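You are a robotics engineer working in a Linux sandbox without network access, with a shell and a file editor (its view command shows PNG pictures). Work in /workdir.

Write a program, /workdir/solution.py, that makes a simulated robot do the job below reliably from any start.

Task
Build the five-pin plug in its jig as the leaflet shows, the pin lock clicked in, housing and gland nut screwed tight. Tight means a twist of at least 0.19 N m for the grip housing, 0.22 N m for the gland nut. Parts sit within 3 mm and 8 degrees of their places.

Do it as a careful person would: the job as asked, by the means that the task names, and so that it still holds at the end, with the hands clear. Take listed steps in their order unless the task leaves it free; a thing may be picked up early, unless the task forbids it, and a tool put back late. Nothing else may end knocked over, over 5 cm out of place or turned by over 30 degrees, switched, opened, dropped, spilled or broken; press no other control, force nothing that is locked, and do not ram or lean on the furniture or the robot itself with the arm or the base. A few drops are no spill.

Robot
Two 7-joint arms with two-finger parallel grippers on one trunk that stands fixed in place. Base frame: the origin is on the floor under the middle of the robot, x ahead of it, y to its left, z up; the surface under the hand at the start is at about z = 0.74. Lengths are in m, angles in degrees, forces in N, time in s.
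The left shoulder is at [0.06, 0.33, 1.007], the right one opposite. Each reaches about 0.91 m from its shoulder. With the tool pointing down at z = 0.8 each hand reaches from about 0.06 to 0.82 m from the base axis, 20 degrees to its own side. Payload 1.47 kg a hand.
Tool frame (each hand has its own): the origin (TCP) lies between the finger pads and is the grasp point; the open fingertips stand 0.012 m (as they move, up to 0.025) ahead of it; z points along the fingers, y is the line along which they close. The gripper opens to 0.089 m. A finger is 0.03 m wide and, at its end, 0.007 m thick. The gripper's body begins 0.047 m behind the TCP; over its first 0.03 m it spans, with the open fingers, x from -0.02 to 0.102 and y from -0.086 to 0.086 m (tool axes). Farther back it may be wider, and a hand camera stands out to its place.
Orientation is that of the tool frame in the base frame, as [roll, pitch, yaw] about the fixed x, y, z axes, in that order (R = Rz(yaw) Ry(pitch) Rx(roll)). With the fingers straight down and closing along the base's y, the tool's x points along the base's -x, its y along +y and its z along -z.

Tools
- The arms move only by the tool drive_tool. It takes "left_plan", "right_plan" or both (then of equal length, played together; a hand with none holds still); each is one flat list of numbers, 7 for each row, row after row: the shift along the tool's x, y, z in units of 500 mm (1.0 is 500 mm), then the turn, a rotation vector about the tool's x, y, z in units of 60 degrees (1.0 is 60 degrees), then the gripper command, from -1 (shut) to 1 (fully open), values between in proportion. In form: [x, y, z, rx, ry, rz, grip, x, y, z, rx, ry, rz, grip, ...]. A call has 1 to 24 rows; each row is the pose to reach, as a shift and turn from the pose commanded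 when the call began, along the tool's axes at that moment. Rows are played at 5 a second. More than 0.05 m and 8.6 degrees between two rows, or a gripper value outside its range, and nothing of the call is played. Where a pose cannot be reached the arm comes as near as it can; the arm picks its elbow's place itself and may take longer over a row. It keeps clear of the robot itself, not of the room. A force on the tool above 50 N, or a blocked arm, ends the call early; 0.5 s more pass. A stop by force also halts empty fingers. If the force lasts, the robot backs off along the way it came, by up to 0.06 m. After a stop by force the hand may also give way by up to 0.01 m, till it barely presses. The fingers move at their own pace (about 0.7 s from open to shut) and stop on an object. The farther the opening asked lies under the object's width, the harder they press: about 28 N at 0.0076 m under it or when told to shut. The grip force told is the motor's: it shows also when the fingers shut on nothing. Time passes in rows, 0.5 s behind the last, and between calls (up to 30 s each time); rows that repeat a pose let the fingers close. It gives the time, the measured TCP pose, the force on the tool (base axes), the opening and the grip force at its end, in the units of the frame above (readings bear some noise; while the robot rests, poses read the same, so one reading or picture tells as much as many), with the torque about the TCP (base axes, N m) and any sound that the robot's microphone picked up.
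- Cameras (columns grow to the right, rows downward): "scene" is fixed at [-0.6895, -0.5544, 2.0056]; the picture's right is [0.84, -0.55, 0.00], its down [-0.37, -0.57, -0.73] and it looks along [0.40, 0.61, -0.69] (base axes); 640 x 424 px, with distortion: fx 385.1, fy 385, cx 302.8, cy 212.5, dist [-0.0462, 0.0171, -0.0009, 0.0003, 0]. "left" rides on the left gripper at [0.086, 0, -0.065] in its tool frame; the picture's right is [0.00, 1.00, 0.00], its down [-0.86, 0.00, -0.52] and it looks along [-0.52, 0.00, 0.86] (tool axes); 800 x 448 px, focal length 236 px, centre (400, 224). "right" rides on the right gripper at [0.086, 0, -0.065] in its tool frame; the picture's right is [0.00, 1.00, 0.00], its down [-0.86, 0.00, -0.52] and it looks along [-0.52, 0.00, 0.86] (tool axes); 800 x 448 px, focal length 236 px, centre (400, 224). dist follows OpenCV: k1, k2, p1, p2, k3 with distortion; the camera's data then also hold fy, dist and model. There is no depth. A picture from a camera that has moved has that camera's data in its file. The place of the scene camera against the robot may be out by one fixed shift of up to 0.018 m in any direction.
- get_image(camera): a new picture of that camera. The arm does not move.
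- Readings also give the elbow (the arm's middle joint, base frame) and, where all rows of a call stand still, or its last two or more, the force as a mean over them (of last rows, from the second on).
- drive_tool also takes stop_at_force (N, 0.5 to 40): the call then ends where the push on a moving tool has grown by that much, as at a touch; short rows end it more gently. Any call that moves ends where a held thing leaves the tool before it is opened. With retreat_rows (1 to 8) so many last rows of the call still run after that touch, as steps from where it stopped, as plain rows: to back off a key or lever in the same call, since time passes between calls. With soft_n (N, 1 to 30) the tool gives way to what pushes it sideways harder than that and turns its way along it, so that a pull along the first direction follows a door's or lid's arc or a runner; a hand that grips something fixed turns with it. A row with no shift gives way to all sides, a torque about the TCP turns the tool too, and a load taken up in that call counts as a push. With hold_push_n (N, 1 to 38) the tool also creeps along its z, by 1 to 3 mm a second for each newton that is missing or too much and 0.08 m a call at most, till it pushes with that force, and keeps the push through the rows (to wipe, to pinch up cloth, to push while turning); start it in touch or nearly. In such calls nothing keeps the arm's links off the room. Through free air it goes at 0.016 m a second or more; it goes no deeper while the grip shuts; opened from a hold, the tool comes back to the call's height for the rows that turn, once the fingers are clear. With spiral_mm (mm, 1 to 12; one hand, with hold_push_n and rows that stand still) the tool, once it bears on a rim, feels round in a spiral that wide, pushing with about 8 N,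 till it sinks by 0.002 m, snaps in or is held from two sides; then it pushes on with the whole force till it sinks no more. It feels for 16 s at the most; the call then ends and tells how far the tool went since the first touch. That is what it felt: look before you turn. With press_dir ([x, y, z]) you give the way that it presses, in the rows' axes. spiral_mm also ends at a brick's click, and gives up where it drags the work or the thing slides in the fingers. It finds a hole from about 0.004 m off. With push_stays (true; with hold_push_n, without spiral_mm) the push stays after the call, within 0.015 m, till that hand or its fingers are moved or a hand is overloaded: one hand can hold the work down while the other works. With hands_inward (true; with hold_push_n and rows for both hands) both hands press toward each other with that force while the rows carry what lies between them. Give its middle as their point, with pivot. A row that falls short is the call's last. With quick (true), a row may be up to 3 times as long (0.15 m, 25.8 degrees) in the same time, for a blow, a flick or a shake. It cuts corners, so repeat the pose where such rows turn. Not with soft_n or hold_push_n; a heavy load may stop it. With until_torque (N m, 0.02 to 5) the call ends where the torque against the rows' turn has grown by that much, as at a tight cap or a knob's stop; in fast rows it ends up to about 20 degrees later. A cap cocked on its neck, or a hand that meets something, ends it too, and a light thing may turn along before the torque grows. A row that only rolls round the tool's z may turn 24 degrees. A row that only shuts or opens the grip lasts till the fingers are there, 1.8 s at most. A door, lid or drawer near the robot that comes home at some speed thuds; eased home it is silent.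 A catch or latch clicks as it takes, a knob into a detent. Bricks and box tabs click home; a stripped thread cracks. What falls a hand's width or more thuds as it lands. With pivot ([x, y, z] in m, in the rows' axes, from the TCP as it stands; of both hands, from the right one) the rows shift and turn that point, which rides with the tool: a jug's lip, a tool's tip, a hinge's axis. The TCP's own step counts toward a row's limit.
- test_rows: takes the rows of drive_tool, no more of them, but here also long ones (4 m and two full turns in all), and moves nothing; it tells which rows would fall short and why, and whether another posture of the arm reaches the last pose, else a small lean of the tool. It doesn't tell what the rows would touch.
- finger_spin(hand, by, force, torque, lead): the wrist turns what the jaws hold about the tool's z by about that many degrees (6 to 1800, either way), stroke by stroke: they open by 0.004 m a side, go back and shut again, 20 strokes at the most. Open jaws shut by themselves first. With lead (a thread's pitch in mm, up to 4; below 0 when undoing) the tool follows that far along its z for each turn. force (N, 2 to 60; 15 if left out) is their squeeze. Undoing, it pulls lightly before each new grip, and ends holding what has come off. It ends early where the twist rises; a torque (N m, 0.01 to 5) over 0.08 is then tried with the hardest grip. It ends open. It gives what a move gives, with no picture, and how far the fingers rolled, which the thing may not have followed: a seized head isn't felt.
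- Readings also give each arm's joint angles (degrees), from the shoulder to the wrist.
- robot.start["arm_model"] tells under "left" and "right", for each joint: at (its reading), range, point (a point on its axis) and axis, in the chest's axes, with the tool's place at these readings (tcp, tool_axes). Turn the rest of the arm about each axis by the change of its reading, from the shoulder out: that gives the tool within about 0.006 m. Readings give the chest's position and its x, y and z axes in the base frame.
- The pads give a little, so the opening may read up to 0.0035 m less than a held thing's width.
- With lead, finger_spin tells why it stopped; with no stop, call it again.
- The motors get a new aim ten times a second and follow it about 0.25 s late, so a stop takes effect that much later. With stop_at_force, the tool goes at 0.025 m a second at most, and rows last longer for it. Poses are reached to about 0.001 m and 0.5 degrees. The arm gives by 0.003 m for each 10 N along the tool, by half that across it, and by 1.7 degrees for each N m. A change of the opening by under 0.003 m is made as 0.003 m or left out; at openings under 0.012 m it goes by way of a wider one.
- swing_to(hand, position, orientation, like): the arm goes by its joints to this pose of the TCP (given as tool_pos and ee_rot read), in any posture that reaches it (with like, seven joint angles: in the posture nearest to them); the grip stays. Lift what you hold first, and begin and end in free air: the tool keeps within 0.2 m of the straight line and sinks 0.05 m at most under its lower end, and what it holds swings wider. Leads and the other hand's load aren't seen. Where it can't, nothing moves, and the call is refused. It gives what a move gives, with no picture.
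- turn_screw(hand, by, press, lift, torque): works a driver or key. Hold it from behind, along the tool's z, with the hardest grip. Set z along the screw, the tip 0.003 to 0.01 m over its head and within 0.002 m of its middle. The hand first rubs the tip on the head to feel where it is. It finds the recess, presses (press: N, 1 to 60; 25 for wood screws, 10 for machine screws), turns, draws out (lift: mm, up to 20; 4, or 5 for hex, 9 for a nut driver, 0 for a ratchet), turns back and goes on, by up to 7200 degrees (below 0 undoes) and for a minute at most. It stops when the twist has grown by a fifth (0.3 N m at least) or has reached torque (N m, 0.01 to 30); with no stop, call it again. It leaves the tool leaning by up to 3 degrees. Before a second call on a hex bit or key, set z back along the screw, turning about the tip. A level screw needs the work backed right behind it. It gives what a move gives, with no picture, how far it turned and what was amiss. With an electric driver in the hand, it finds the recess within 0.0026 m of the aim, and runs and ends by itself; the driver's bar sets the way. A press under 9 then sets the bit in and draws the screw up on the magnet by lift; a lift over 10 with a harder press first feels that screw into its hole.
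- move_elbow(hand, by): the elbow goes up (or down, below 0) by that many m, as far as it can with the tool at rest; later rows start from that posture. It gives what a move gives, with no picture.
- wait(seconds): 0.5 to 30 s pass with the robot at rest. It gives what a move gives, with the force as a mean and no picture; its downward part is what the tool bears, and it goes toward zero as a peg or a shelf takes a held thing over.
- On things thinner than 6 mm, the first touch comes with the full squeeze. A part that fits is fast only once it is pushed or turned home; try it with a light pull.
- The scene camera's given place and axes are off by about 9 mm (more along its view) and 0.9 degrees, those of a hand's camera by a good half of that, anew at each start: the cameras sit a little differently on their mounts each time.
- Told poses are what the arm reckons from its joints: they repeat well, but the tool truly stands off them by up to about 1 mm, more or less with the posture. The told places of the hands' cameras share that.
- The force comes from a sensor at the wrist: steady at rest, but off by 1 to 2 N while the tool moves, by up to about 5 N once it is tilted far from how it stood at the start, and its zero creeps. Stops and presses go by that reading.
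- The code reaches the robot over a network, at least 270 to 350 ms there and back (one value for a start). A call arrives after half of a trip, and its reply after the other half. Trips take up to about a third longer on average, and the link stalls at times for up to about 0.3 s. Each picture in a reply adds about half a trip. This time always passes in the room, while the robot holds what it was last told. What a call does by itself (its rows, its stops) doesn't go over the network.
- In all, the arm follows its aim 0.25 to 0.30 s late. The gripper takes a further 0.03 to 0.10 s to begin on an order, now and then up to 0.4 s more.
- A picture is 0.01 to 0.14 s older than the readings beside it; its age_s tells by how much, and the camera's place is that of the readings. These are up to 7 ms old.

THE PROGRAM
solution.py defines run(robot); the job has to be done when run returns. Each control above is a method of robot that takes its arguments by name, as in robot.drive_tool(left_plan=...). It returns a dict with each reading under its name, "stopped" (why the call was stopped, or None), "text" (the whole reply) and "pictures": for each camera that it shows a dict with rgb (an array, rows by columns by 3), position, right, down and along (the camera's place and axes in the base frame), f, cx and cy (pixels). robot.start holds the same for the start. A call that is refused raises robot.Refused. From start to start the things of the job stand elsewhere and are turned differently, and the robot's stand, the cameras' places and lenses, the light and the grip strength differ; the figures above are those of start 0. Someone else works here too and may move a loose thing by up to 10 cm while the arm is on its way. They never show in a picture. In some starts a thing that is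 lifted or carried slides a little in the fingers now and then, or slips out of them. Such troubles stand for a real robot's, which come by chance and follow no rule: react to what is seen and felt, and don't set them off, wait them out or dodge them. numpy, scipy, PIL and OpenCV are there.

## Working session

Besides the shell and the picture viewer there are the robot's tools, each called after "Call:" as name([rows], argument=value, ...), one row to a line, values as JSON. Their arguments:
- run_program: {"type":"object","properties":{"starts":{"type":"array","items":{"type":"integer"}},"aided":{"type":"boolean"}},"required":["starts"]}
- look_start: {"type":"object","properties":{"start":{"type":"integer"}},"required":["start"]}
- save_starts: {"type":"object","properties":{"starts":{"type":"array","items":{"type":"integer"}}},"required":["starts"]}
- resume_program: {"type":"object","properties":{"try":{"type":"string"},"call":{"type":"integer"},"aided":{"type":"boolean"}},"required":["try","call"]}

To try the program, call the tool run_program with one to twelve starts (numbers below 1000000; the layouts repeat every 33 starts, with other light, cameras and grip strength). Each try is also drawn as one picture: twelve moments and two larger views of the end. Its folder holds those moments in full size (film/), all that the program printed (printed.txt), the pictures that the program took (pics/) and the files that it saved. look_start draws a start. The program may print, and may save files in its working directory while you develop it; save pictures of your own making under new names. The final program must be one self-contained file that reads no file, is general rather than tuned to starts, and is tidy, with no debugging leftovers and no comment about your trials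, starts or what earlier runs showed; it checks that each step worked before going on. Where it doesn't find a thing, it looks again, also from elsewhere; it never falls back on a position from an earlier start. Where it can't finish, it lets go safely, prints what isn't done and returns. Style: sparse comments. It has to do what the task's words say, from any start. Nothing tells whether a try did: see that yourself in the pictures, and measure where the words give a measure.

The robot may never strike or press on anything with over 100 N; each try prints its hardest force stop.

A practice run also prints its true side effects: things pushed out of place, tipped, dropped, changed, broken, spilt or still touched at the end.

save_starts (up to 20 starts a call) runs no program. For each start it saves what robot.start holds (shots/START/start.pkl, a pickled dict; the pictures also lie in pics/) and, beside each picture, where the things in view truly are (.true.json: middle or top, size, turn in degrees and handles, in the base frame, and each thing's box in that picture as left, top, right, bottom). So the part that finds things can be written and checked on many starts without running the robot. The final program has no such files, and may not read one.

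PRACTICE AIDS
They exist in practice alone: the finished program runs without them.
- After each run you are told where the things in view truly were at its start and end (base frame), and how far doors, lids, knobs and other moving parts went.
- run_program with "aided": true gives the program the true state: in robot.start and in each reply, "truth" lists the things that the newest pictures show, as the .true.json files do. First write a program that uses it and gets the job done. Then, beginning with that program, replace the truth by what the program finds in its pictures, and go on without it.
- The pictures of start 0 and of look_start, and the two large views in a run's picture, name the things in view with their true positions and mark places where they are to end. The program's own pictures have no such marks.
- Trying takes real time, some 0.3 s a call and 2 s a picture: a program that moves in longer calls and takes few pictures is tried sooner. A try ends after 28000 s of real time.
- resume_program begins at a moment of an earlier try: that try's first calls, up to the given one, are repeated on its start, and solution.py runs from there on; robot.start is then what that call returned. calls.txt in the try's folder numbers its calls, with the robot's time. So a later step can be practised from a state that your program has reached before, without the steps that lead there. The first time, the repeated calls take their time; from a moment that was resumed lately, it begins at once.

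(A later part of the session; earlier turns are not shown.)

```bash
cd /workdir; ls; wc -l src/*.py; cat src/a_geometry.py src/b_shapes.py
```

```text
__pycache__
ba.py
dev.py
devrun.py
geo.py
hook.py
lab.py
mont.py
pics
runs
shots
show.py
solution.py
src
start0
v
  120 src/a_geometry.py
  118 src/b_shapes.py
  241 src/c_vision.py
  206 src/d_arm.py
  115 src/e_plan.py
  503 src/f_job.py
 1303 total
"""Builds the five-pin plug in its jig. Lengths are in mm, angles in degrees, forces in N.

A "way" is a tool pose (x, y, z, yaw, pitch) whose fingers close along a level line.
A part's frame has its origin at the foot, z along the axis and x toward the rib or green mark.
"""
import heapq
import itertools

import cv2
import numpy as np
from scipy.spatial.transform import Rotation

TABLE = 740.0
UP = np.array([0, 0, 1.0])


class Trouble(Exception):
    pass


# ---------------------------------------------------------------- geometry

def turn(x=0.0, y=0.0, z=0.0):
    return Rotation.from_rotvec([x, y, z], degrees=True).as_matrix()


def frame(axes=np.eye(3), origin=(0, 0, 0)):
    pose = np.eye(4)
    pose[:3, :3], pose[:3, 3] = axes, origin
    return pose


def apply(pose, points):
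    return points @ pose[:3, :3].T + pose[:3, 3]


def unapply(pose, points):
    return (points - pose[:3, 3]) @ pose[:3, :3]


def unit(v):
    return v / np.maximum(np.linalg.norm(v, axis=-1, keepdims=True), 1e-9)


def wrap(angle):
    return (angle + 180) % 360 - 180


def bearing(v):
    return np.degrees(np.arctan2(v[..., 1], v[..., 0]))


def heading(angle):
    a = np.radians(angle)
    return np.stack([np.cos(a), np.sin(a), 0 * a], -1)


def tilt_of(pose):
    return np.degrees(np.arccos(np.clip(pose[2, 2], -1, 1)))


def tool_axes(yaw, pitch):
    """At yaw 0 the camera is on the robot's side; a positive pitch points the fingers away from it."""
    ahead, a = heading(np.asarray(yaw, float)), np.radians(np.asarray(pitch, float))[..., None]
    x, z = -np.cos(a) * ahead - np.sin(a) * UP, np.sin(a) * ahead - np.cos(a) * UP
    return np.stack([x, np.cross(z, x), z], -1)


def tool_frame(way):
    return frame(tool_axes(way[3], way[4]), way[:3])


def raised(way, height):
    return way + np.multiply.outer(height, [0, 0, 1.0, 0, 0])


def between(a, b, step, swing):
    """Ways from a to b, without a."""
    count = max(np.linalg.norm((b - a)[:3]) / step, np.linalg.norm((b - a)[3:]) / swing)
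    return np.linspace(a, b, int(count) + 2)[1:]


def box_distance(points, low, high):
    gap = np.maximum(np.subtract(low, points), points - high)
    return np.linalg.norm(np.maximum(gap, 0), axis=-1) + np.minimum(gap.max(-1), 0)


def box_points(low, high, step):
    ticks = [np.linspace(a, b, int(abs(b - a) / step) + 2) for a, b in zip(low, high)]
    points = np.stack(np.meshgrid(*ticks), -1).reshape(-1, 3)
    return points[((points == low) | (points == high)).any(1)]


def circle(radius, z, count=24, centre=(0, 0, 0)):
    return radius * heading((np.arange(count) + 0.5) * 360 / count) + z * UP + centre


# ---------------------------------------------------------------- the hand

def fingertip(opening):
    """How far the fingertips stand ahead of the TCP."""
    return float(np.interp(opening, [22, 45, 67, 89], [24.5, 22.5, 18.5, 12.2]))


def finger_boxes(opening):
    tip, y = fingertip(opening), opening / 2
    knuckle, level = np.interp(opening, [0, 44, 89], [52, 72, 86]), np.interp(opening, [0, 44, 89], [-34, -42, -47])
    boxes = [((-15, y, tip - 5), (15, y + 8, tip)), ((-15, y, tip - 45), (15, y + 14, tip - 5)),
             ((-8, y, level), (8, (y + 14 + knuckle) / 2, tip - 42)), ((-8, y, -90), (8, knuckle, level))]
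    return boxes + [((a[0], -b[1], a[2]), (b[0], -a[1], b[2])) for a, b in boxes]


HAND_BOXES = [((-20, -52, -85), (20, 52, -43)), ((-38, -48, -190), (38, 48, -85)),
              ((-58, -16, -118), (-38, 16, -82)), ((80, -22, -100), (110, 22, -60)),
              ((38, -16, -130), (95, 16, -88))]
BODY_POINTS = np.vstack([box_points(*box, 22) for box in HAND_BOXES] + [circle(65, z, 10) for z in (-195, -240, -285)])


def hand_points(opening):
    return np.vstack([box_points(*box, 8 if box[1][0] > 10 else 18) for box in finger_boxes(opening)] + [BODY_POINTS])


# ---------------------------------------------------------------- the things

class Shape:
    """A turned body: (radius, height) outlines, further visible circles and lines, and how it is gripped.

    rests: tilts at which it can lie; zone: the heights between which the pads take it;
    low: how near its foot the fingers may come when it is put into the plug.
    """

    def __init__(self, name, colour, outer, inner=(), holes=(), lines=(), rests=(0,), zone=(0, 0), low=0):
        self.name, self.colour, self.rests, self.zone, self.low = name, colour, rests, zone, low
        self.outer, self.inner = np.array(outer, float), np.array(inner, float).reshape(-1, 2)
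        self.holes, self.lines = holes, lines
        self.radius, self.height = self.outer.max(0)
        self.middle = UP * self.height / 2
        self.rings = np.array([circle(r, z) for r, z in self.outer])
        heights = np.r_[self.outer[:, 1], np.arange(5, self.height, 9)]
        self.skin = np.vstack([circle(self.radius_at(z), z, 14) for z in heights])

    def radius_at(self, z):
        return np.interp(z, self.outer[:, 1] + 1e-3 * np.arange(len(self.outer)), self.outer[:, 0])

    def distance(self, points):
        r, z = np.hypot(points[..., 0], points[..., 1]), points[..., 2]
        best = np.full(r.shape, np.inf)
        for (r0, z0), (r1, z1) in zip(self.outer, self.outer[1:]):
            if z1 > z0:
                out, over = r - np.interp(z, [z0, z1], [r0, r1]), np.maximum(z0 - z, z - z1)
                gap = np.hypot(np.maximum(out, 0), np.maximum(over, 0)) + np.minimum(np.maximum(out, over), 0)
                best = np.minimum(best, gap)
        return best

    def contains(self, points):
        r, z = np.hypot(points[..., 0], points[..., 1]), points[..., 2]
        bore = np.interp(z, self.inner[:, 1], self.inner[:, 0], 0, 0) if len(self.inner) else 0
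        return (z > 0.05) & (z < self.height - 0.05) & (r < self.radius_at(z) - 0.1) & (r > bore + 0.1)

    def resting(self, middle, tilt=0.0, toward=0.0):
        axes = turn(z=toward) @ turn(y=tilt)
        origin = np.r_[middle[:2], 0] - axes @ self.middle
        origin[2] = TABLE - (self.outer[:, 1] * axes[2, 2] - self.outer[:, 0] * abs(np.sin(np.radians(tilt)))).min()
        return frame(axes, origin)

    def edges(self, eye, keyed):
        """Points and directions of the edges that show from eye."""
        rims = [(r, z, np.zeros(3)) for r, z in np.vstack([self.outer, self.inner])] + list(self.holes if keyed else ())
        points, along = [], []
        for r, z, centre in rims:
            ring = circle(1, 0, int(np.clip(2.5 * r, 14, 60)))
            points.append(centre + r * ring + z * UP)
            along.append(np.cross(UP, ring))
        lines = list(self.lines if keyed else ())
        for (r0, z0), (r1, z1) in zip(self.outer, self.outer[1:]):
            if z1 - z0 > 4:
                cosine = (r0 + (r1 - r0) * (eye[2] - z0) / (z1 - z0)) / max(np.hypot(*eye[:2]), 1e-6)
                for sign in (-1, 1) if abs(cosine) < 1 else ():
                    out = heading(bearing(eye) + sign * np.degrees(np.arccos(cosine)))
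                    lines.append((r0 * out + z0 * UP, r1 * out + z1 * UP))
        for a, b in lines:
            run = np.linspace(a, b, int(np.linalg.norm(np.subtract(a, b)) / 3) + 3)[1:-1]
            points.append(run)
            along.append(np.tile(unit(np.subtract(b, a)), (len(run), 1)))
        points, along = np.vstack(points), np.vstack(along)
        rays = points[:, None] + unit(eye - points)[:, None] * np.geomspace(1.2, 110, 45)[:, None]
        shown = ~self.contains(rays).any(1)
        return points[shown], along[shown]


def rectangle(x, y, z):
    corners = [np.array(c, float) for c in ((x, y, z), (-x, y, z), (-x, -y, z), (x, -y, z))]
    return list(zip(corners, corners[1:] + corners[:1]))


PIN_CIRCLE = 15 * heading(72.0 * np.arange(5))
JIG = Shape('jig', 'dark', [(45.5, 12), (45.5, 34)], [(32.3, 12), (32.3, 32.5), (33.8, 34)], lines=rectangle(55, 65, 12))
SHELL = Shape('front shell', 'red', [(31.5, 0), (31.5, 50), (26.3, 50), (26.3, 68)], [(24, 58), (24, 68)],
              holes=[(4.7, 58, c) for c in PIN_CIRCLE[1:]] + [(5.3, 58, PIN_CIRCLE[0]), (8, 58, PIN_CIRCLE[0])],
              rests=(0, 90, 180), zone=(32, 49.5), low=31)
EARTH = Shape('earth pin', 'brass', [(3.5, 0), (3.5, 55), (7.5, 55), (7.5, 57.5), (6, 57.5), (6, 79)], [(4, 62), (4, 79)],
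              rests=(86,), zone=(64, 79), low=48)
PIN = Shape('brass pin', 'brass', [(2.5, 0), (2.5, 50), (6.25, 50), (6.25, 52.5), (5, 52.5), (5, 74)], [(2.7, 60), (2.7, 74)],
            rests=(86,), zone=(59, 74), low=44)
LOCK = Shape('pin lock', 'dark', [(23.8, 0), (23.8, 5), (6, 5), (6, 39)],
             holes=[(5.2, 5, c) for c in PIN_CIRCLE[1:]] + [(6.4, 5, PIN_CIRCLE[0]), (8.6, 5, PIN_CIRCLE[0])],
             rests=(0, 117.6), zone=(14, 39), low=23)
HOUSING = Shape('grip housing', 'white', [(30.6, 0), (30.6, 30), (25.1, 42), (22.7, 78), (16.4, 85.4), (16.4, 105)],
                [(27.7, 0), (27.7, 20), (12.7, 85), (12.7, 105)], rests=(99.4, 0, 180), zone=(52, 78), low=30)
SEAL = Shape('cord seal', 'dark', [(12, 0), (12, 20.5)], [(6.3, 0), (6.3, 20.5)], rests=(0, 90), zone=(3, 20.5), low=10.5)
RING = Shape('clamp ring', 'brass', [(15.6, 0), (15.6, 14)], [(12.3, 0), (12.3, 14)], rests=(0, 90), zone=(3, 14), low=2)
NUT = Shape('gland nut', 'red', [(21, 0), (21, 26.5), (17, 32)], [(17, 0), (17, 26), (9.25, 28), (9.25, 32)],
            rests=(0, 90, 180), zone=(4, 26), low=3)
LOOSE = (SHELL, LOCK, HOUSING, SEAL, RING, NUT)


class Bench:
    """What the hands have to keep clear of."""

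    def __init__(self, jig, rack, leaflet):
        self.jig, self.rack, self.leaflet = jig, rack, leaflet
        self.things = {}

    def clearance(self, ways, body, skip=None):
        """For each way, the least distance of the body's points from all but the table."""
        points = body @ tool_axes(ways[:, 3], ways[:, 4]).transpose(0, 2, 1) + ways[:, None, :3]
        sheet = unapply(self.leaflet, points)
        face = sheet @ unit(np.array([-265.0, 0, 140]))
        gaps = np.maximum(box_distance(sheet, (0, -212, -50), (195, 212, 267)), face)
        blocks = [(self.jig, 90, lambda p: np.minimum(JIG.distance(p), box_distance(p, (-55, -65, 0), (55, 65, 12)))),
                  (self.rack, 105, lambda p: np.minimum(box_distance(p, (-14, -78, 0), (14, 78, 36)),
                                                        box_distance(p, (-20, -98, 0), (20, 98, 8))))]
        blocks += [(pose, np.hypot(shape.radius, shape.height), shape.distance)
                   for key, (shape, pose) in self.things.items() if key != skip]
        for pose, size, distance in blocks:
            near = ((points - pose[:3, 3]) ** 2).sum(-1) < (size + 25) ** 2
            gaps[near] = np.minimum(gaps[near], distance(unapply(pose, points[near])))
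        return gaps.min(1), points[..., 2].min(1) - TABLE
```

```bash
cd /workdir; cat src/c_vision.py src/d_arm.py
```

```text
# ---------------------------------------------------------------- seeing

class View:
    """A hand camera's picture, with its colours scaled to the teal of the bench."""

    def __init__(self, arm, picture, tool, opening):
        self.arm, self.tool, self.opening = arm, tool, opening
        self.focal, self.centre = picture['f'], np.array([picture['cx'], picture['cy']]) - 0.5
        image = cv2.GaussianBlur(np.asarray(picture['rgb'], np.float32), (0, 0), 0.6) + 1
        r, g, b = image.transpose(2, 0, 1)
        teal = (g > 1.4 * r) & (b > 1.25 * r) & (b > 0.75 * g) & (b < 1.35 * g) & (g > 50)
        if teal.sum() > 5000:
            arm.gain = np.float32([60, 135, 130]) / np.median(image[teal], axis=0)
        self.image = image * arm.gain
        r, g, b = self.image.transpose(2, 0, 1)
        self.teal = (r < 0.6 * g) & (b > 0.78 * g)
        self.green = (r < 0.62 * g) & (b < 0.74 * g) & (g > 45)
        red = (r > 1.3 * g) & (b > 0.62 * g)
        brass = (b < 0.72 * g) & ~red
        plain = ~(self.teal | red | brass)
        black = ((g < 42) & ~red) | self.green
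        self.masks = {'red': [red], 'brass': [brass], 'white': [plain & (g > 100), plain & (g > 145)],
                      'dark': [black | (plain & (g < 95) & (r < 1.1 * g)), black | (plain & (g < 68) & (r < 1.1 * g))]}
        self.renew()

    def renew(self):
        self.camera, self.solids = self.tool @ self.arm.mount, {}
        hand = np.zeros(self.teal.shape, np.uint8)
        for low, high in finger_boxes(self.opening) + HAND_BOXES[:1]:
            corners = self.project(apply(self.tool, box_points(np.add(low, -1), np.add(high, 1), 500)))
            cv2.fillConvexPoly(hand, cv2.convexHull(corners.astype(np.int32)), 1)
        self.free = hand == 0

    def project(self, points):
        q = unapply(self.camera, points)
        return q[..., :2] / np.maximum(q[..., 2:], 5) * self.focal + self.centre

    def on_level(self, pixel, z):
        ray = self.camera[:3, :3] @ np.r_[(pixel - self.centre) / self.focal, 1]
        return self.camera[:3, 3] + ray * (z - self.camera[2, 3]) / min(ray[2], -0.05)

    def sample(self, mask, points):
        """What a mask says where these points appear; false outside the picture."""
        u, v = np.moveaxis(np.round(self.project(points)).astype(int), -1, 0)
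        inside = (u >= 3) & (u < mask.shape[1] - 3) & (v >= 3) & (v < mask.shape[0] - 3)
        return mask[v * inside, u * inside] & inside

    def patches(self, colour):
        """The masks of a colour, tidied and with their holes filled, each with its outlines."""
        if colour not in self.solids:
            self.solids[colour] = []
            for mask in self.masks[colour]:
                mask = (mask & self.free).astype(np.uint8)
                if colour != 'brass':
                    mask = cv2.morphologyEx(mask, cv2.MORPH_OPEN, np.ones((3, 3)))
                mask = cv2.morphologyEx(mask, cv2.MORPH_CLOSE, np.ones((3, 3)))
                outlines = cv2.findContours(mask, cv2.RETR_EXTERNAL, cv2.CHAIN_APPROX_NONE)[0]
                cv2.drawContours(mask, outlines, -1, 1, -1)
                self.solids[colour].append((mask > 0, outlines))
        return self.solids[colour]

    def silhouette(self, shape, pose):
        rings = self.project(apply(pose, shape.rings))
        low, high = rings.min((0, 1)), rings.max((0, 1))
        if max(high - low) > 400 or min(high) < 0 or (low > self.free.shape[::-1]).any():
            return None, None
        corner = low.astype(int) - 20
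        patch = np.zeros((high.astype(int) + 20 - corner)[::-1], np.uint8)
        rings = np.round((rings - corner) * 8).astype(np.int32)
        for i in range(len(rings) - 1):
            cv2.fillConvexPoly(patch, cv2.convexHull(rings[i:i + 2].reshape(-1, 2)), 1, shift=3)
        return patch, corner

    def overlap(self, shape, pose):
        """How well the outline meets a patch of the part's colour (0 to 1), or None if it is out of sight."""
        patch, corner = self.silhouette(shape, pose)
        if patch is None:
            return None
        body = (patch > 0) & window(self.free, corner, patch.shape)
        if body.sum() < 0.75 * patch.sum():
            return None
        near = cv2.distanceTransform(1 - patch, cv2.DIST_L2, 3) < 2 + 0.2 * np.sqrt(patch.sum())
        masks = [window(mask, corner, patch.shape) for mask, _ in self.patches(shape.colour)]
        return max((body & mask).sum() / (body | (mask & near)).sum() for mask in masks)

    def guesses(self, shape, near=None):
        """A resting pose for every patch that could be this part."""
        found = []
        for outline in itertools.chain(*(outlines for _, outlines in self.patches(shape.colour))):
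            moments = cv2.moments(outline)
            area = moments['m00']
            for tilt in shape.rests if area > 25 else ():
                level = apply(shape.resting([0, 0], tilt), shape.middle)[2]
                spot = self.on_level(np.array([moments['m10'], moments['m01']]) / area, level)
                if not on_bench(spot) or (near is not None and np.hypot(*(spot - near)[:2]) > 130):
                    continue
                patch, _ = self.silhouette(shape, shape.resting(spot, tilt))
                if patch is None or not 0.35 < area / patch.sum() < 2.2:
                    continue

                def match(toward):
                    pose = shape.resting(spot, tilt, toward)
                    patch, corner = self.silhouette(shape, pose)
                    if patch is not None:
                        pose[:3, 3] += spot - self.on_level(np.argwhere(patch).mean(0)[::-1] + corner, level)
                    return self.overlap(shape, pose) or 0, toward, pose

                best = max(map(match, range(0, 360, 20) if tilt % 180 else [0]), key=first)
                if tilt % 180 and best[0] > 0.3:
                    best = max(map(match, best[1] + np.arange(-12, 13, 4)), key=first)
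                if best[0] > 0.45:
                    found.append(best[2])
        return found

    def measure(self, shape, pose, reach, floor):
        """Points of the part, each with the nearest strong edge in the picture: its pixel, normal and strength."""
        points, along = shape.edges(unapply(pose, self.camera[:3, 3]), keyed=tilt_of(pose) < 45)
        keep = self.sample(self.free, apply(pose, points)) & (apply(pose, points)[:, 2] > floor)
        points, along = points[keep], along[keep]
        if len(points) == 0:
            return points, points[:, :2], points[:, :2], points[:, 0]
        pixels = self.project(apply(pose, points))
        tangent = unit(self.project(apply(pose, points + 0.1 * along)) - pixels)
        normal = tangent[:, ::-1] * [-1, 1]
        steps = np.arange(-reach - 1, reach + 1.01, 0.5)
        lines = pixels[:, None] + steps[:, None] * normal[:, None]
        profile = sum(cv2.remap(self.image, (lines + k * tangent[:, None]).astype(np.float32), None, cv2.INTER_CUBIC)
                      for k in (-1, 0, 1)) / 3
        slope = np.linalg.norm(profile[:, 2:] - profile[:, :-2], axis=2)
        before, here, after, steps = slope[:, :-2], slope[:, 1:-1], slope[:, 2:], steps[2:-2]
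        score = here * ((here >= after) & (here > before)) * np.exp(-0.5 * (steps / reach) ** 2)
        best = np.arange(len(points)), score.argmax(1)
        offset = steps[best[1]] + 0.25 * (before - after)[best] / np.minimum((before - 2 * here + after)[best], -1e-3)
        strength = here[best] * (score[best] > 0)
        return points, pixels + np.clip(offset, -reach, reach)[:, None] * normal, normal, strength


def first(row):
    return row[0]


def window(mask, corner, size):
    out = np.zeros(size, bool)
    (u, v), (u0, v0) = corner, np.maximum(corner, 0)
    part = mask[v0:max(v + size[0], 0), u0:max(u + size[1], 0)]
    out[v0 - v:v0 - v + part.shape[0], u0 - u:u0 - u + part.shape[1]] = part
    return out


def on_bench(point):
    return 220 < point[0] < 1000 and abs(point[1]) < 750


def locate(views, shape, near=None):
    """Resting poses of a part with their scores over all views, the best first."""
    ranked = []
    for pose in itertools.chain(*(view.guesses(shape, near) for view in views)):
        scores = sorted((s for s in (view.overlap(shape, pose) for view in views) if s is not None), reverse=True)
        ranked.append((0.5 * np.mean(scores) + 0.5 * np.mean(scores[:3]) - 0.1 / len(scores), pose))
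    return sorted(ranked, key=first, reverse=True)


ON_TABLE = (10, 10, 0.7, 0.5, 0.5, 10)
MOUNT_SPREAD = (5, 5, 8, 1, 1, 1)


def fit(views, shape, pose, spread=ON_TABLE, reaches=(4, 3, 2, 1.5), axes=np.eye(3), floor=0, seeds=None):
    """Moves a pose till its edges meet those in the pictures; gives it with the share of edges met.

    spread is how far it may be off along and about the axes. With seeds (a pose for each view)
    the camera's mount is solved for as well.
    """
    arm, pivot = views[0].arm, apply(pose, shape.middle)
    start, mount = pose, arm.mount
    prior = np.diag(1 / np.array(spread + (MOUNT_SPREAD if seeds else ()), float) ** 2)
    change = np.zeros(len(prior))
    for stage, reach in enumerate(reaches):
        edges = [view.measure(shape, seeds[i] if seeds and stage == 0 else pose, reach, floor) for i, view in enumerate(views)]
        for step in range(4):
            matrix, pull, met = prior.copy(), prior @ change, []
            for view, (points, pixels, normal, strength) in zip(views, edges):
                world = apply(pose, points)
                q = unapply(view.camera, world)
                error = ((view.project(world) - pixels) * normal).sum(1)
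                slope = np.c_[normal, -(normal * q[:, :2]).sum(1) / q[:, 2]] * view.focal / q[:, 2:]
                lever = slope @ view.camera[:3, :3].T
                rows = [lever @ axes, np.radians(np.cross(world - pivot, lever)) @ axes]
                rows = np.hstack(rows + ([-slope, -np.radians(np.cross(q, slope))] if seeds else []))
                scale = 20 if seeds and stage + step == 0 else max(0.35, reach / (3 + step))
                weight = np.clip(strength / 8 - 0.4, 0, 1) / (1 + (error / scale) ** 2) * 300 / max(len(points), 60)
                matrix += rows.T @ (rows * weight[:, None])
                pull += rows.T @ (error * weight)
                met.append((strength > 4) & (abs(error) < 0.8))
            change -= np.linalg.solve(matrix, pull)
            spin = turn(*axes @ change[3:6])
            pose = frame(spin, pivot - spin @ pivot + axes @ change[:3]) @ start
            if seeds:
                arm.mount = mount @ frame(turn(*change[9:]), change[6:9])
                for view in views:
                    view.camera = view.tool @ arm.mount
    met = np.concatenate(met)
    return pose, met.mean() if len(met) > 15 else 0.0


def key_turned(views, pose, height):
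    """The pose turned about its axis so that x points at the green ring, and how green that is."""
    angles = np.arange(0, 360, 2.0)
    rings = apply(pose, 15 * heading(angles)[:, None] + circle(7.2, height, 20))
    share = sum(view.sample(view.green, rings).mean(1) for view in views) / len(views)
    return pose @ frame(turn(z=bearing((share ** 4) @ heading(angles)))), share.max()


class BenchMap:
    """Where the bare teal top shows, seen from above."""
    CELL = 4.0

    def __init__(self, views):
        x, y = np.meshgrid(np.arange(220, 1060, self.CELL), np.arange(-760, 760, self.CELL), indexing='ij')
        self.grid = np.stack([x, y, np.full_like(x, TABLE)], -1)
        seen = sum(view.sample(view.free, self.grid).astype(float) for view in views)
        bare = sum(view.sample(view.free & view.teal, self.grid).astype(float) for view in views)
        self.bare = np.minimum(2 * bare / np.maximum(seen, 1), 1).astype(np.float32)
        self.seen = seen > 0

    def footprint(self, depth, width, open_back=False):
        """The pose of the best covered rectangle with bare top around it, and how well it stands out."""
        half = int(max(depth, width) / 2 / self.CELL) + 10
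        offsets = np.stack(np.mgrid[-half:half + 1, -half:half + 1], -1) * self.CELL
        found = []
        for angle in np.arange(-30, 31, 1.5):
            x, y = np.moveaxis(offsets @ turn(z=angle)[:2, :2], -1, 0)
            out = np.maximum(abs(x) - depth / 2, abs(y) - width / 2)
            inside, rim = (out <= 0) & (out > -24), (out > 0) & (out < 14)
            if open_back:
                rim &= x < depth / 2
            score = cv2.filter2D(self.bare, -1, (rim / rim.sum() - inside / inside.sum()).astype(np.float32))
            best = np.unravel_index(score.argmax(), score.shape)
            found.append((score[best], frame(turn(z=angle), self.grid[best])))
        return max(found, key=first)[::-1]


# ---------------------------------------------------------------- moving

class Link:
    """The robot and its latest readings."""

    def __init__(self, robot):
        self.robot, self.state = robot, robot.start

    def call(self, control, **arguments):
        try:
            reply = getattr(self.robot, control)(**arguments)
        except self.robot.Refused as refusal:
            raise Trouble(f'{control} was refused: {refusal}')
        if 'left_tool_pos' in reply:
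            self.state = reply
        return reply


class Arm:
    STRETCH = 644.0

    def __init__(self, link, side):
        self.link, self.side, self.sign = link, side, 1 if side == 'left' else -1
        start = link.robot.start
        self.shoulder = 1000 * (np.array(start['chest position']) + start['arm_model'][side]['point'][0])
        self.told_mount = frame(turn(y=-31.15) @ turn(z=90), (86, 0, -64.1))
        self.mount, self.offsets, self.gain = self.told_mount, [], np.ones(3, np.float32)
        self.asked, self.load, self.parked = 88.7, None, False
        self.level = TABLE

    def read(self, name):
        return np.array(self.link.state[f'{self.side}_{name}'], float)

    @property
    def opening(self):
        return 1000 * float(self.read('width'))

    @property
    def pose(self):
        return frame(Rotation.from_euler('xyz', self.read('ee_rot'), degrees=True).as_matrix(), 1000 * self.read('tool_pos'))

    @property
    def way(self):
        pose = self.pose
        yaw = bearing(pose[:3, 1]) - 90
        way = np.r_[pose[:3, 3], yaw, np.degrees(np.arctan2(pose[:3, 2] @ heading(yaw), -pose[2, 2]))]
        way[3] += 360 * np.round((self.sign * self.read('joint angles')[6] - self.posture(way)[3]) / 360)
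        return way

    def posture(self, ways):
        """With the elbow up: the shoulder-to-wrist distance and the angles of the three wrist joints."""
        axes = tool_axes(ways[..., 3], ways[..., 4])
        x, z = axes[..., 0], axes[..., 2]
        flange = ways[..., :3] - 247 * z - self.shoulder
        forearm = unit(flange)
        for _ in range(5):
            out = unit(forearm - (forearm * z).sum(-1, keepdims=True) * z)
            wrist = flange - 76 * out
            stretch = np.linalg.norm(wrist, axis=-1)
            inner = np.arccos(np.clip((stretch ** 2 + 351.2 ** 2 - 297.7 ** 2) / (702.4 * stretch), -1, 1))
            rise = (np.arcsin(wrist[..., 2] / stretch) - inner - np.radians(12.75))[..., None]
            forearm = np.cos(rise) * heading(bearing(wrist)) + np.sin(rise) * UP
        twist = np.degrees(np.arccos(np.clip((unit(np.cross(forearm, z)) * heading(bearing(wrist) + 90)).sum(-1), -1, 1)))
        bend = np.degrees(np.arccos(np.clip((forearm * z).sum(-1), -1, 1)))
        roll = np.degrees(np.arctan2((np.cross(x, out) * z).sum(-1), (x * out).sum(-1)))
        plain = ways[..., 3] - bearing(wrist) + 180
        return stretch, twist, bend, plain + wrap(roll - plain)

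    def unwound(self, ways):
        """The same poses, with the yaw at which the last joint is within half a turn."""
        return ways - np.multiply.outer(np.round(self.posture(ways)[3] / 360), [0, 0, 0, 360, 0])

    def strain(self, ways):
        """Grows toward 1 as the arm nears one of its limits."""
        stretch, twist, bend, roll = self.posture(ways)
        return np.max([1 + (stretch - self.STRETCH) / 25, 1 + (twist - 115) / 40, 1 + (20 - bend) / 15, 1 + (bend - 140) / 30,
                       1 + (abs(roll) - 167) / 20, 1 + (260 - stretch) / 50, 0 * roll], axis=0)

    def body(self):
        points = hand_points(self.opening)
        return points if self.load is None else np.vstack([points, apply(self.load[1], self.load[0].skin)])

    def rows(self, ways):
        back, rows = np.linalg.inv(self.pose), []
        for way in ways:
            step = back @ tool_frame(way)
            rows += [*step[:3, 3] / 500, *Rotation.from_matrix(step[:3, :3]).as_rotvec(degrees=True) / 60, self.asked / 44.35 - 1]
        return {self.side + '_plan': [float(value) for value in rows]}

    def drive(self, plan, **options):
        """Plays rows; true if a touch or a twist ended them as asked."""
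        reason = self.link.call('drive_tool', **plan, **options)['stopped'] or ''
        if self.load is not None and ('left the tool' in reason or not self.holds()):
            raise Trouble(f'the {self.load[0].name} slipped out of the fingers')
        if reason and not (options and 'asked' in reason):
            raise Trouble(f'the {self.side} hand was stopped: {reason}')
        return bool(reason)

    def stay(self, count, **options):
        return self.drive({self.side + '_plan': [0, 0, 0, 0, 0, 0, self.asked / 44.35 - 1] * count}, **options)

    def holds(self):
        return self.opening > 5 and self.read('grip_force') > 1.5

    def grip(self, opening):
        self.asked = float(np.clip(opening, 0, 88.7))
        self.stay(2)

    def release(self, opening):
        self.load = None
        self.grip(opening)

    def line(self, goal, step=35):
        ways = between(self.way, goal, step, 7.5)
        for part in np.array_split(ways, (len(ways) - 1) // 20 + 1):
            self.drive(self.rows(part))
            if self.miss(part[-1]) > 30:
                raise Trouble(f'the {self.side} arm does not reach its goal')

    def miss(self, goal):
        error = self.way - goal
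        return max(np.linalg.norm(error[:3]), 1.5 * abs(wrap(error[3:])).max())

    def go(self, goal, within=2.0, step=35):
        """A straight move, corrected till the tool is there."""
        for _ in range(4):
            if self.miss(goal) < within:
                return
            self.line(goal, step)
        if self.miss(goal) > within + 1.5:
            raise Trouble(f'the {self.side} arm does not reach its goal')

    def rise(self, height):
        self.go(raised(self.way, height), step=15)

    def feel(self, goal, force, step=3.0):
        """A slow straight move that ends at a touch; true if there was one."""
        ways = between(self.way, goal, step, 3)
        return any(self.drive(self.rows(part), stop_at_force=force) for part in np.array_split(ways, (len(ways) - 1) // 22 + 1))

    def route(self, goal, bench):
        """The shortest clear path to the goal by way of a few points above and behind its ends."""
        start, body = self.way, self.body()
        nodes = [start, goal]
        for end, back, lift in itertools.product((start, goal), (0, 70, 170), (-40, 0, 30, 65, 110, 170)):
            inward = heading(bearing(self.shoulder - end[:3]))
            node = np.r_[end[:2] + back * inward[:2], max(start[2], goal[2]) + lift, end[3:]]
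            nodes += [node] + ([node * [1, 1, 1, 1, 0]] if abs(end[4]) > 12 else [])
        nodes = np.array(nodes)
        gaps, heights = bench.clearance(nodes, body)
        margin, headroom = min(12, gaps[:2].min() - 1), min(20, heights[:2].min() - 1)
        strains = self.strain(nodes)
        usable = np.flatnonzero((gaps > margin) & (heights > headroom) & (strains <= 1))
        lengths = np.linalg.norm((nodes[:, None] - nodes) * [1, 1, 1, 0.6, 0.6], axis=-1)

        def clear(a, b):
            ways = between(nodes[a], nodes[b], 10, 5)
            if self.strain(ways).max() > max(1.1, strains[a] + 0.05):
                return False
            gap, height = bench.clearance(ways, body)
            away = np.minimum(*(np.hypot(*(ways - end)[:, :2].T) for end in (start, goal)))
            wanted = np.minimum(margin + away / 3, 12), np.minimum(headroom + away, 20 if self.load else 80)
            return (gap > wanted[0]).all() and (height > wanted[1]).all()

        queue, done = [(0.0, 0.0, [0])], set()
        while queue:
            _, cost, path = heapq.heappop(queue)
            here = path[-1]
            if here in done or (len(path) > 1 and not clear(*path[-2:])):
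                continue
            if here == 1:
                return nodes[path[1:]]
            done.add(here)
            for other in set(usable) - done:
                total = cost + lengths[here, other] + 25
                heapq.heappush(queue, (total + lengths[other, 1], total, path + [other]))
        raise Trouble(f'no clear path for the {self.side} hand')

    def travel(self, goal, bench, within=2.0):
        self.parked = False
        for way in self.route(goal, bench):
            self.go(way, 5.0)
        self.go(goal, within)

    def park(self, bench=None):
        """Out to the side, with the elbow up and the wrist unwound."""
        if self.parked:
            return
        way = self.unwound(np.array([360, 580.0 * self.sign, 1050, 180 + 40 * self.sign, 0]))
        if bench is not None:
            self.travel(way, bench, 5.0)
        if bench is None or abs(self.read('joint angles')[[2, 4]]).max() > 25:
            self.link.call('swing_to', hand=self.side, position=list(way[:3] / 1000), orientation=[180, 0, 40 * self.sign],
                           like=[-40, 0, 0, 110, 0, 70, 0])
        self.parked = True

    def look(self):
        """A picture; the camera's told place gives the tool's pose more finely than the readings do."""
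        picture = self.link.call('get_image', camera=self.side)['pictures'][self.side]
        axes = Rotation.from_matrix(np.array([picture['right'], picture['down'], picture['along']]).T).as_matrix()
        tool = frame(axes, 1000 * np.array(picture['position'])) @ np.linalg.inv(self.told_mount)
        self.offsets.append(self.pose[:3, 3] - tool[:3, 3])
        tool[:3, 3] += np.median(self.offsets[:12], axis=0)
        return View(self, picture, tool, self.opening)
```

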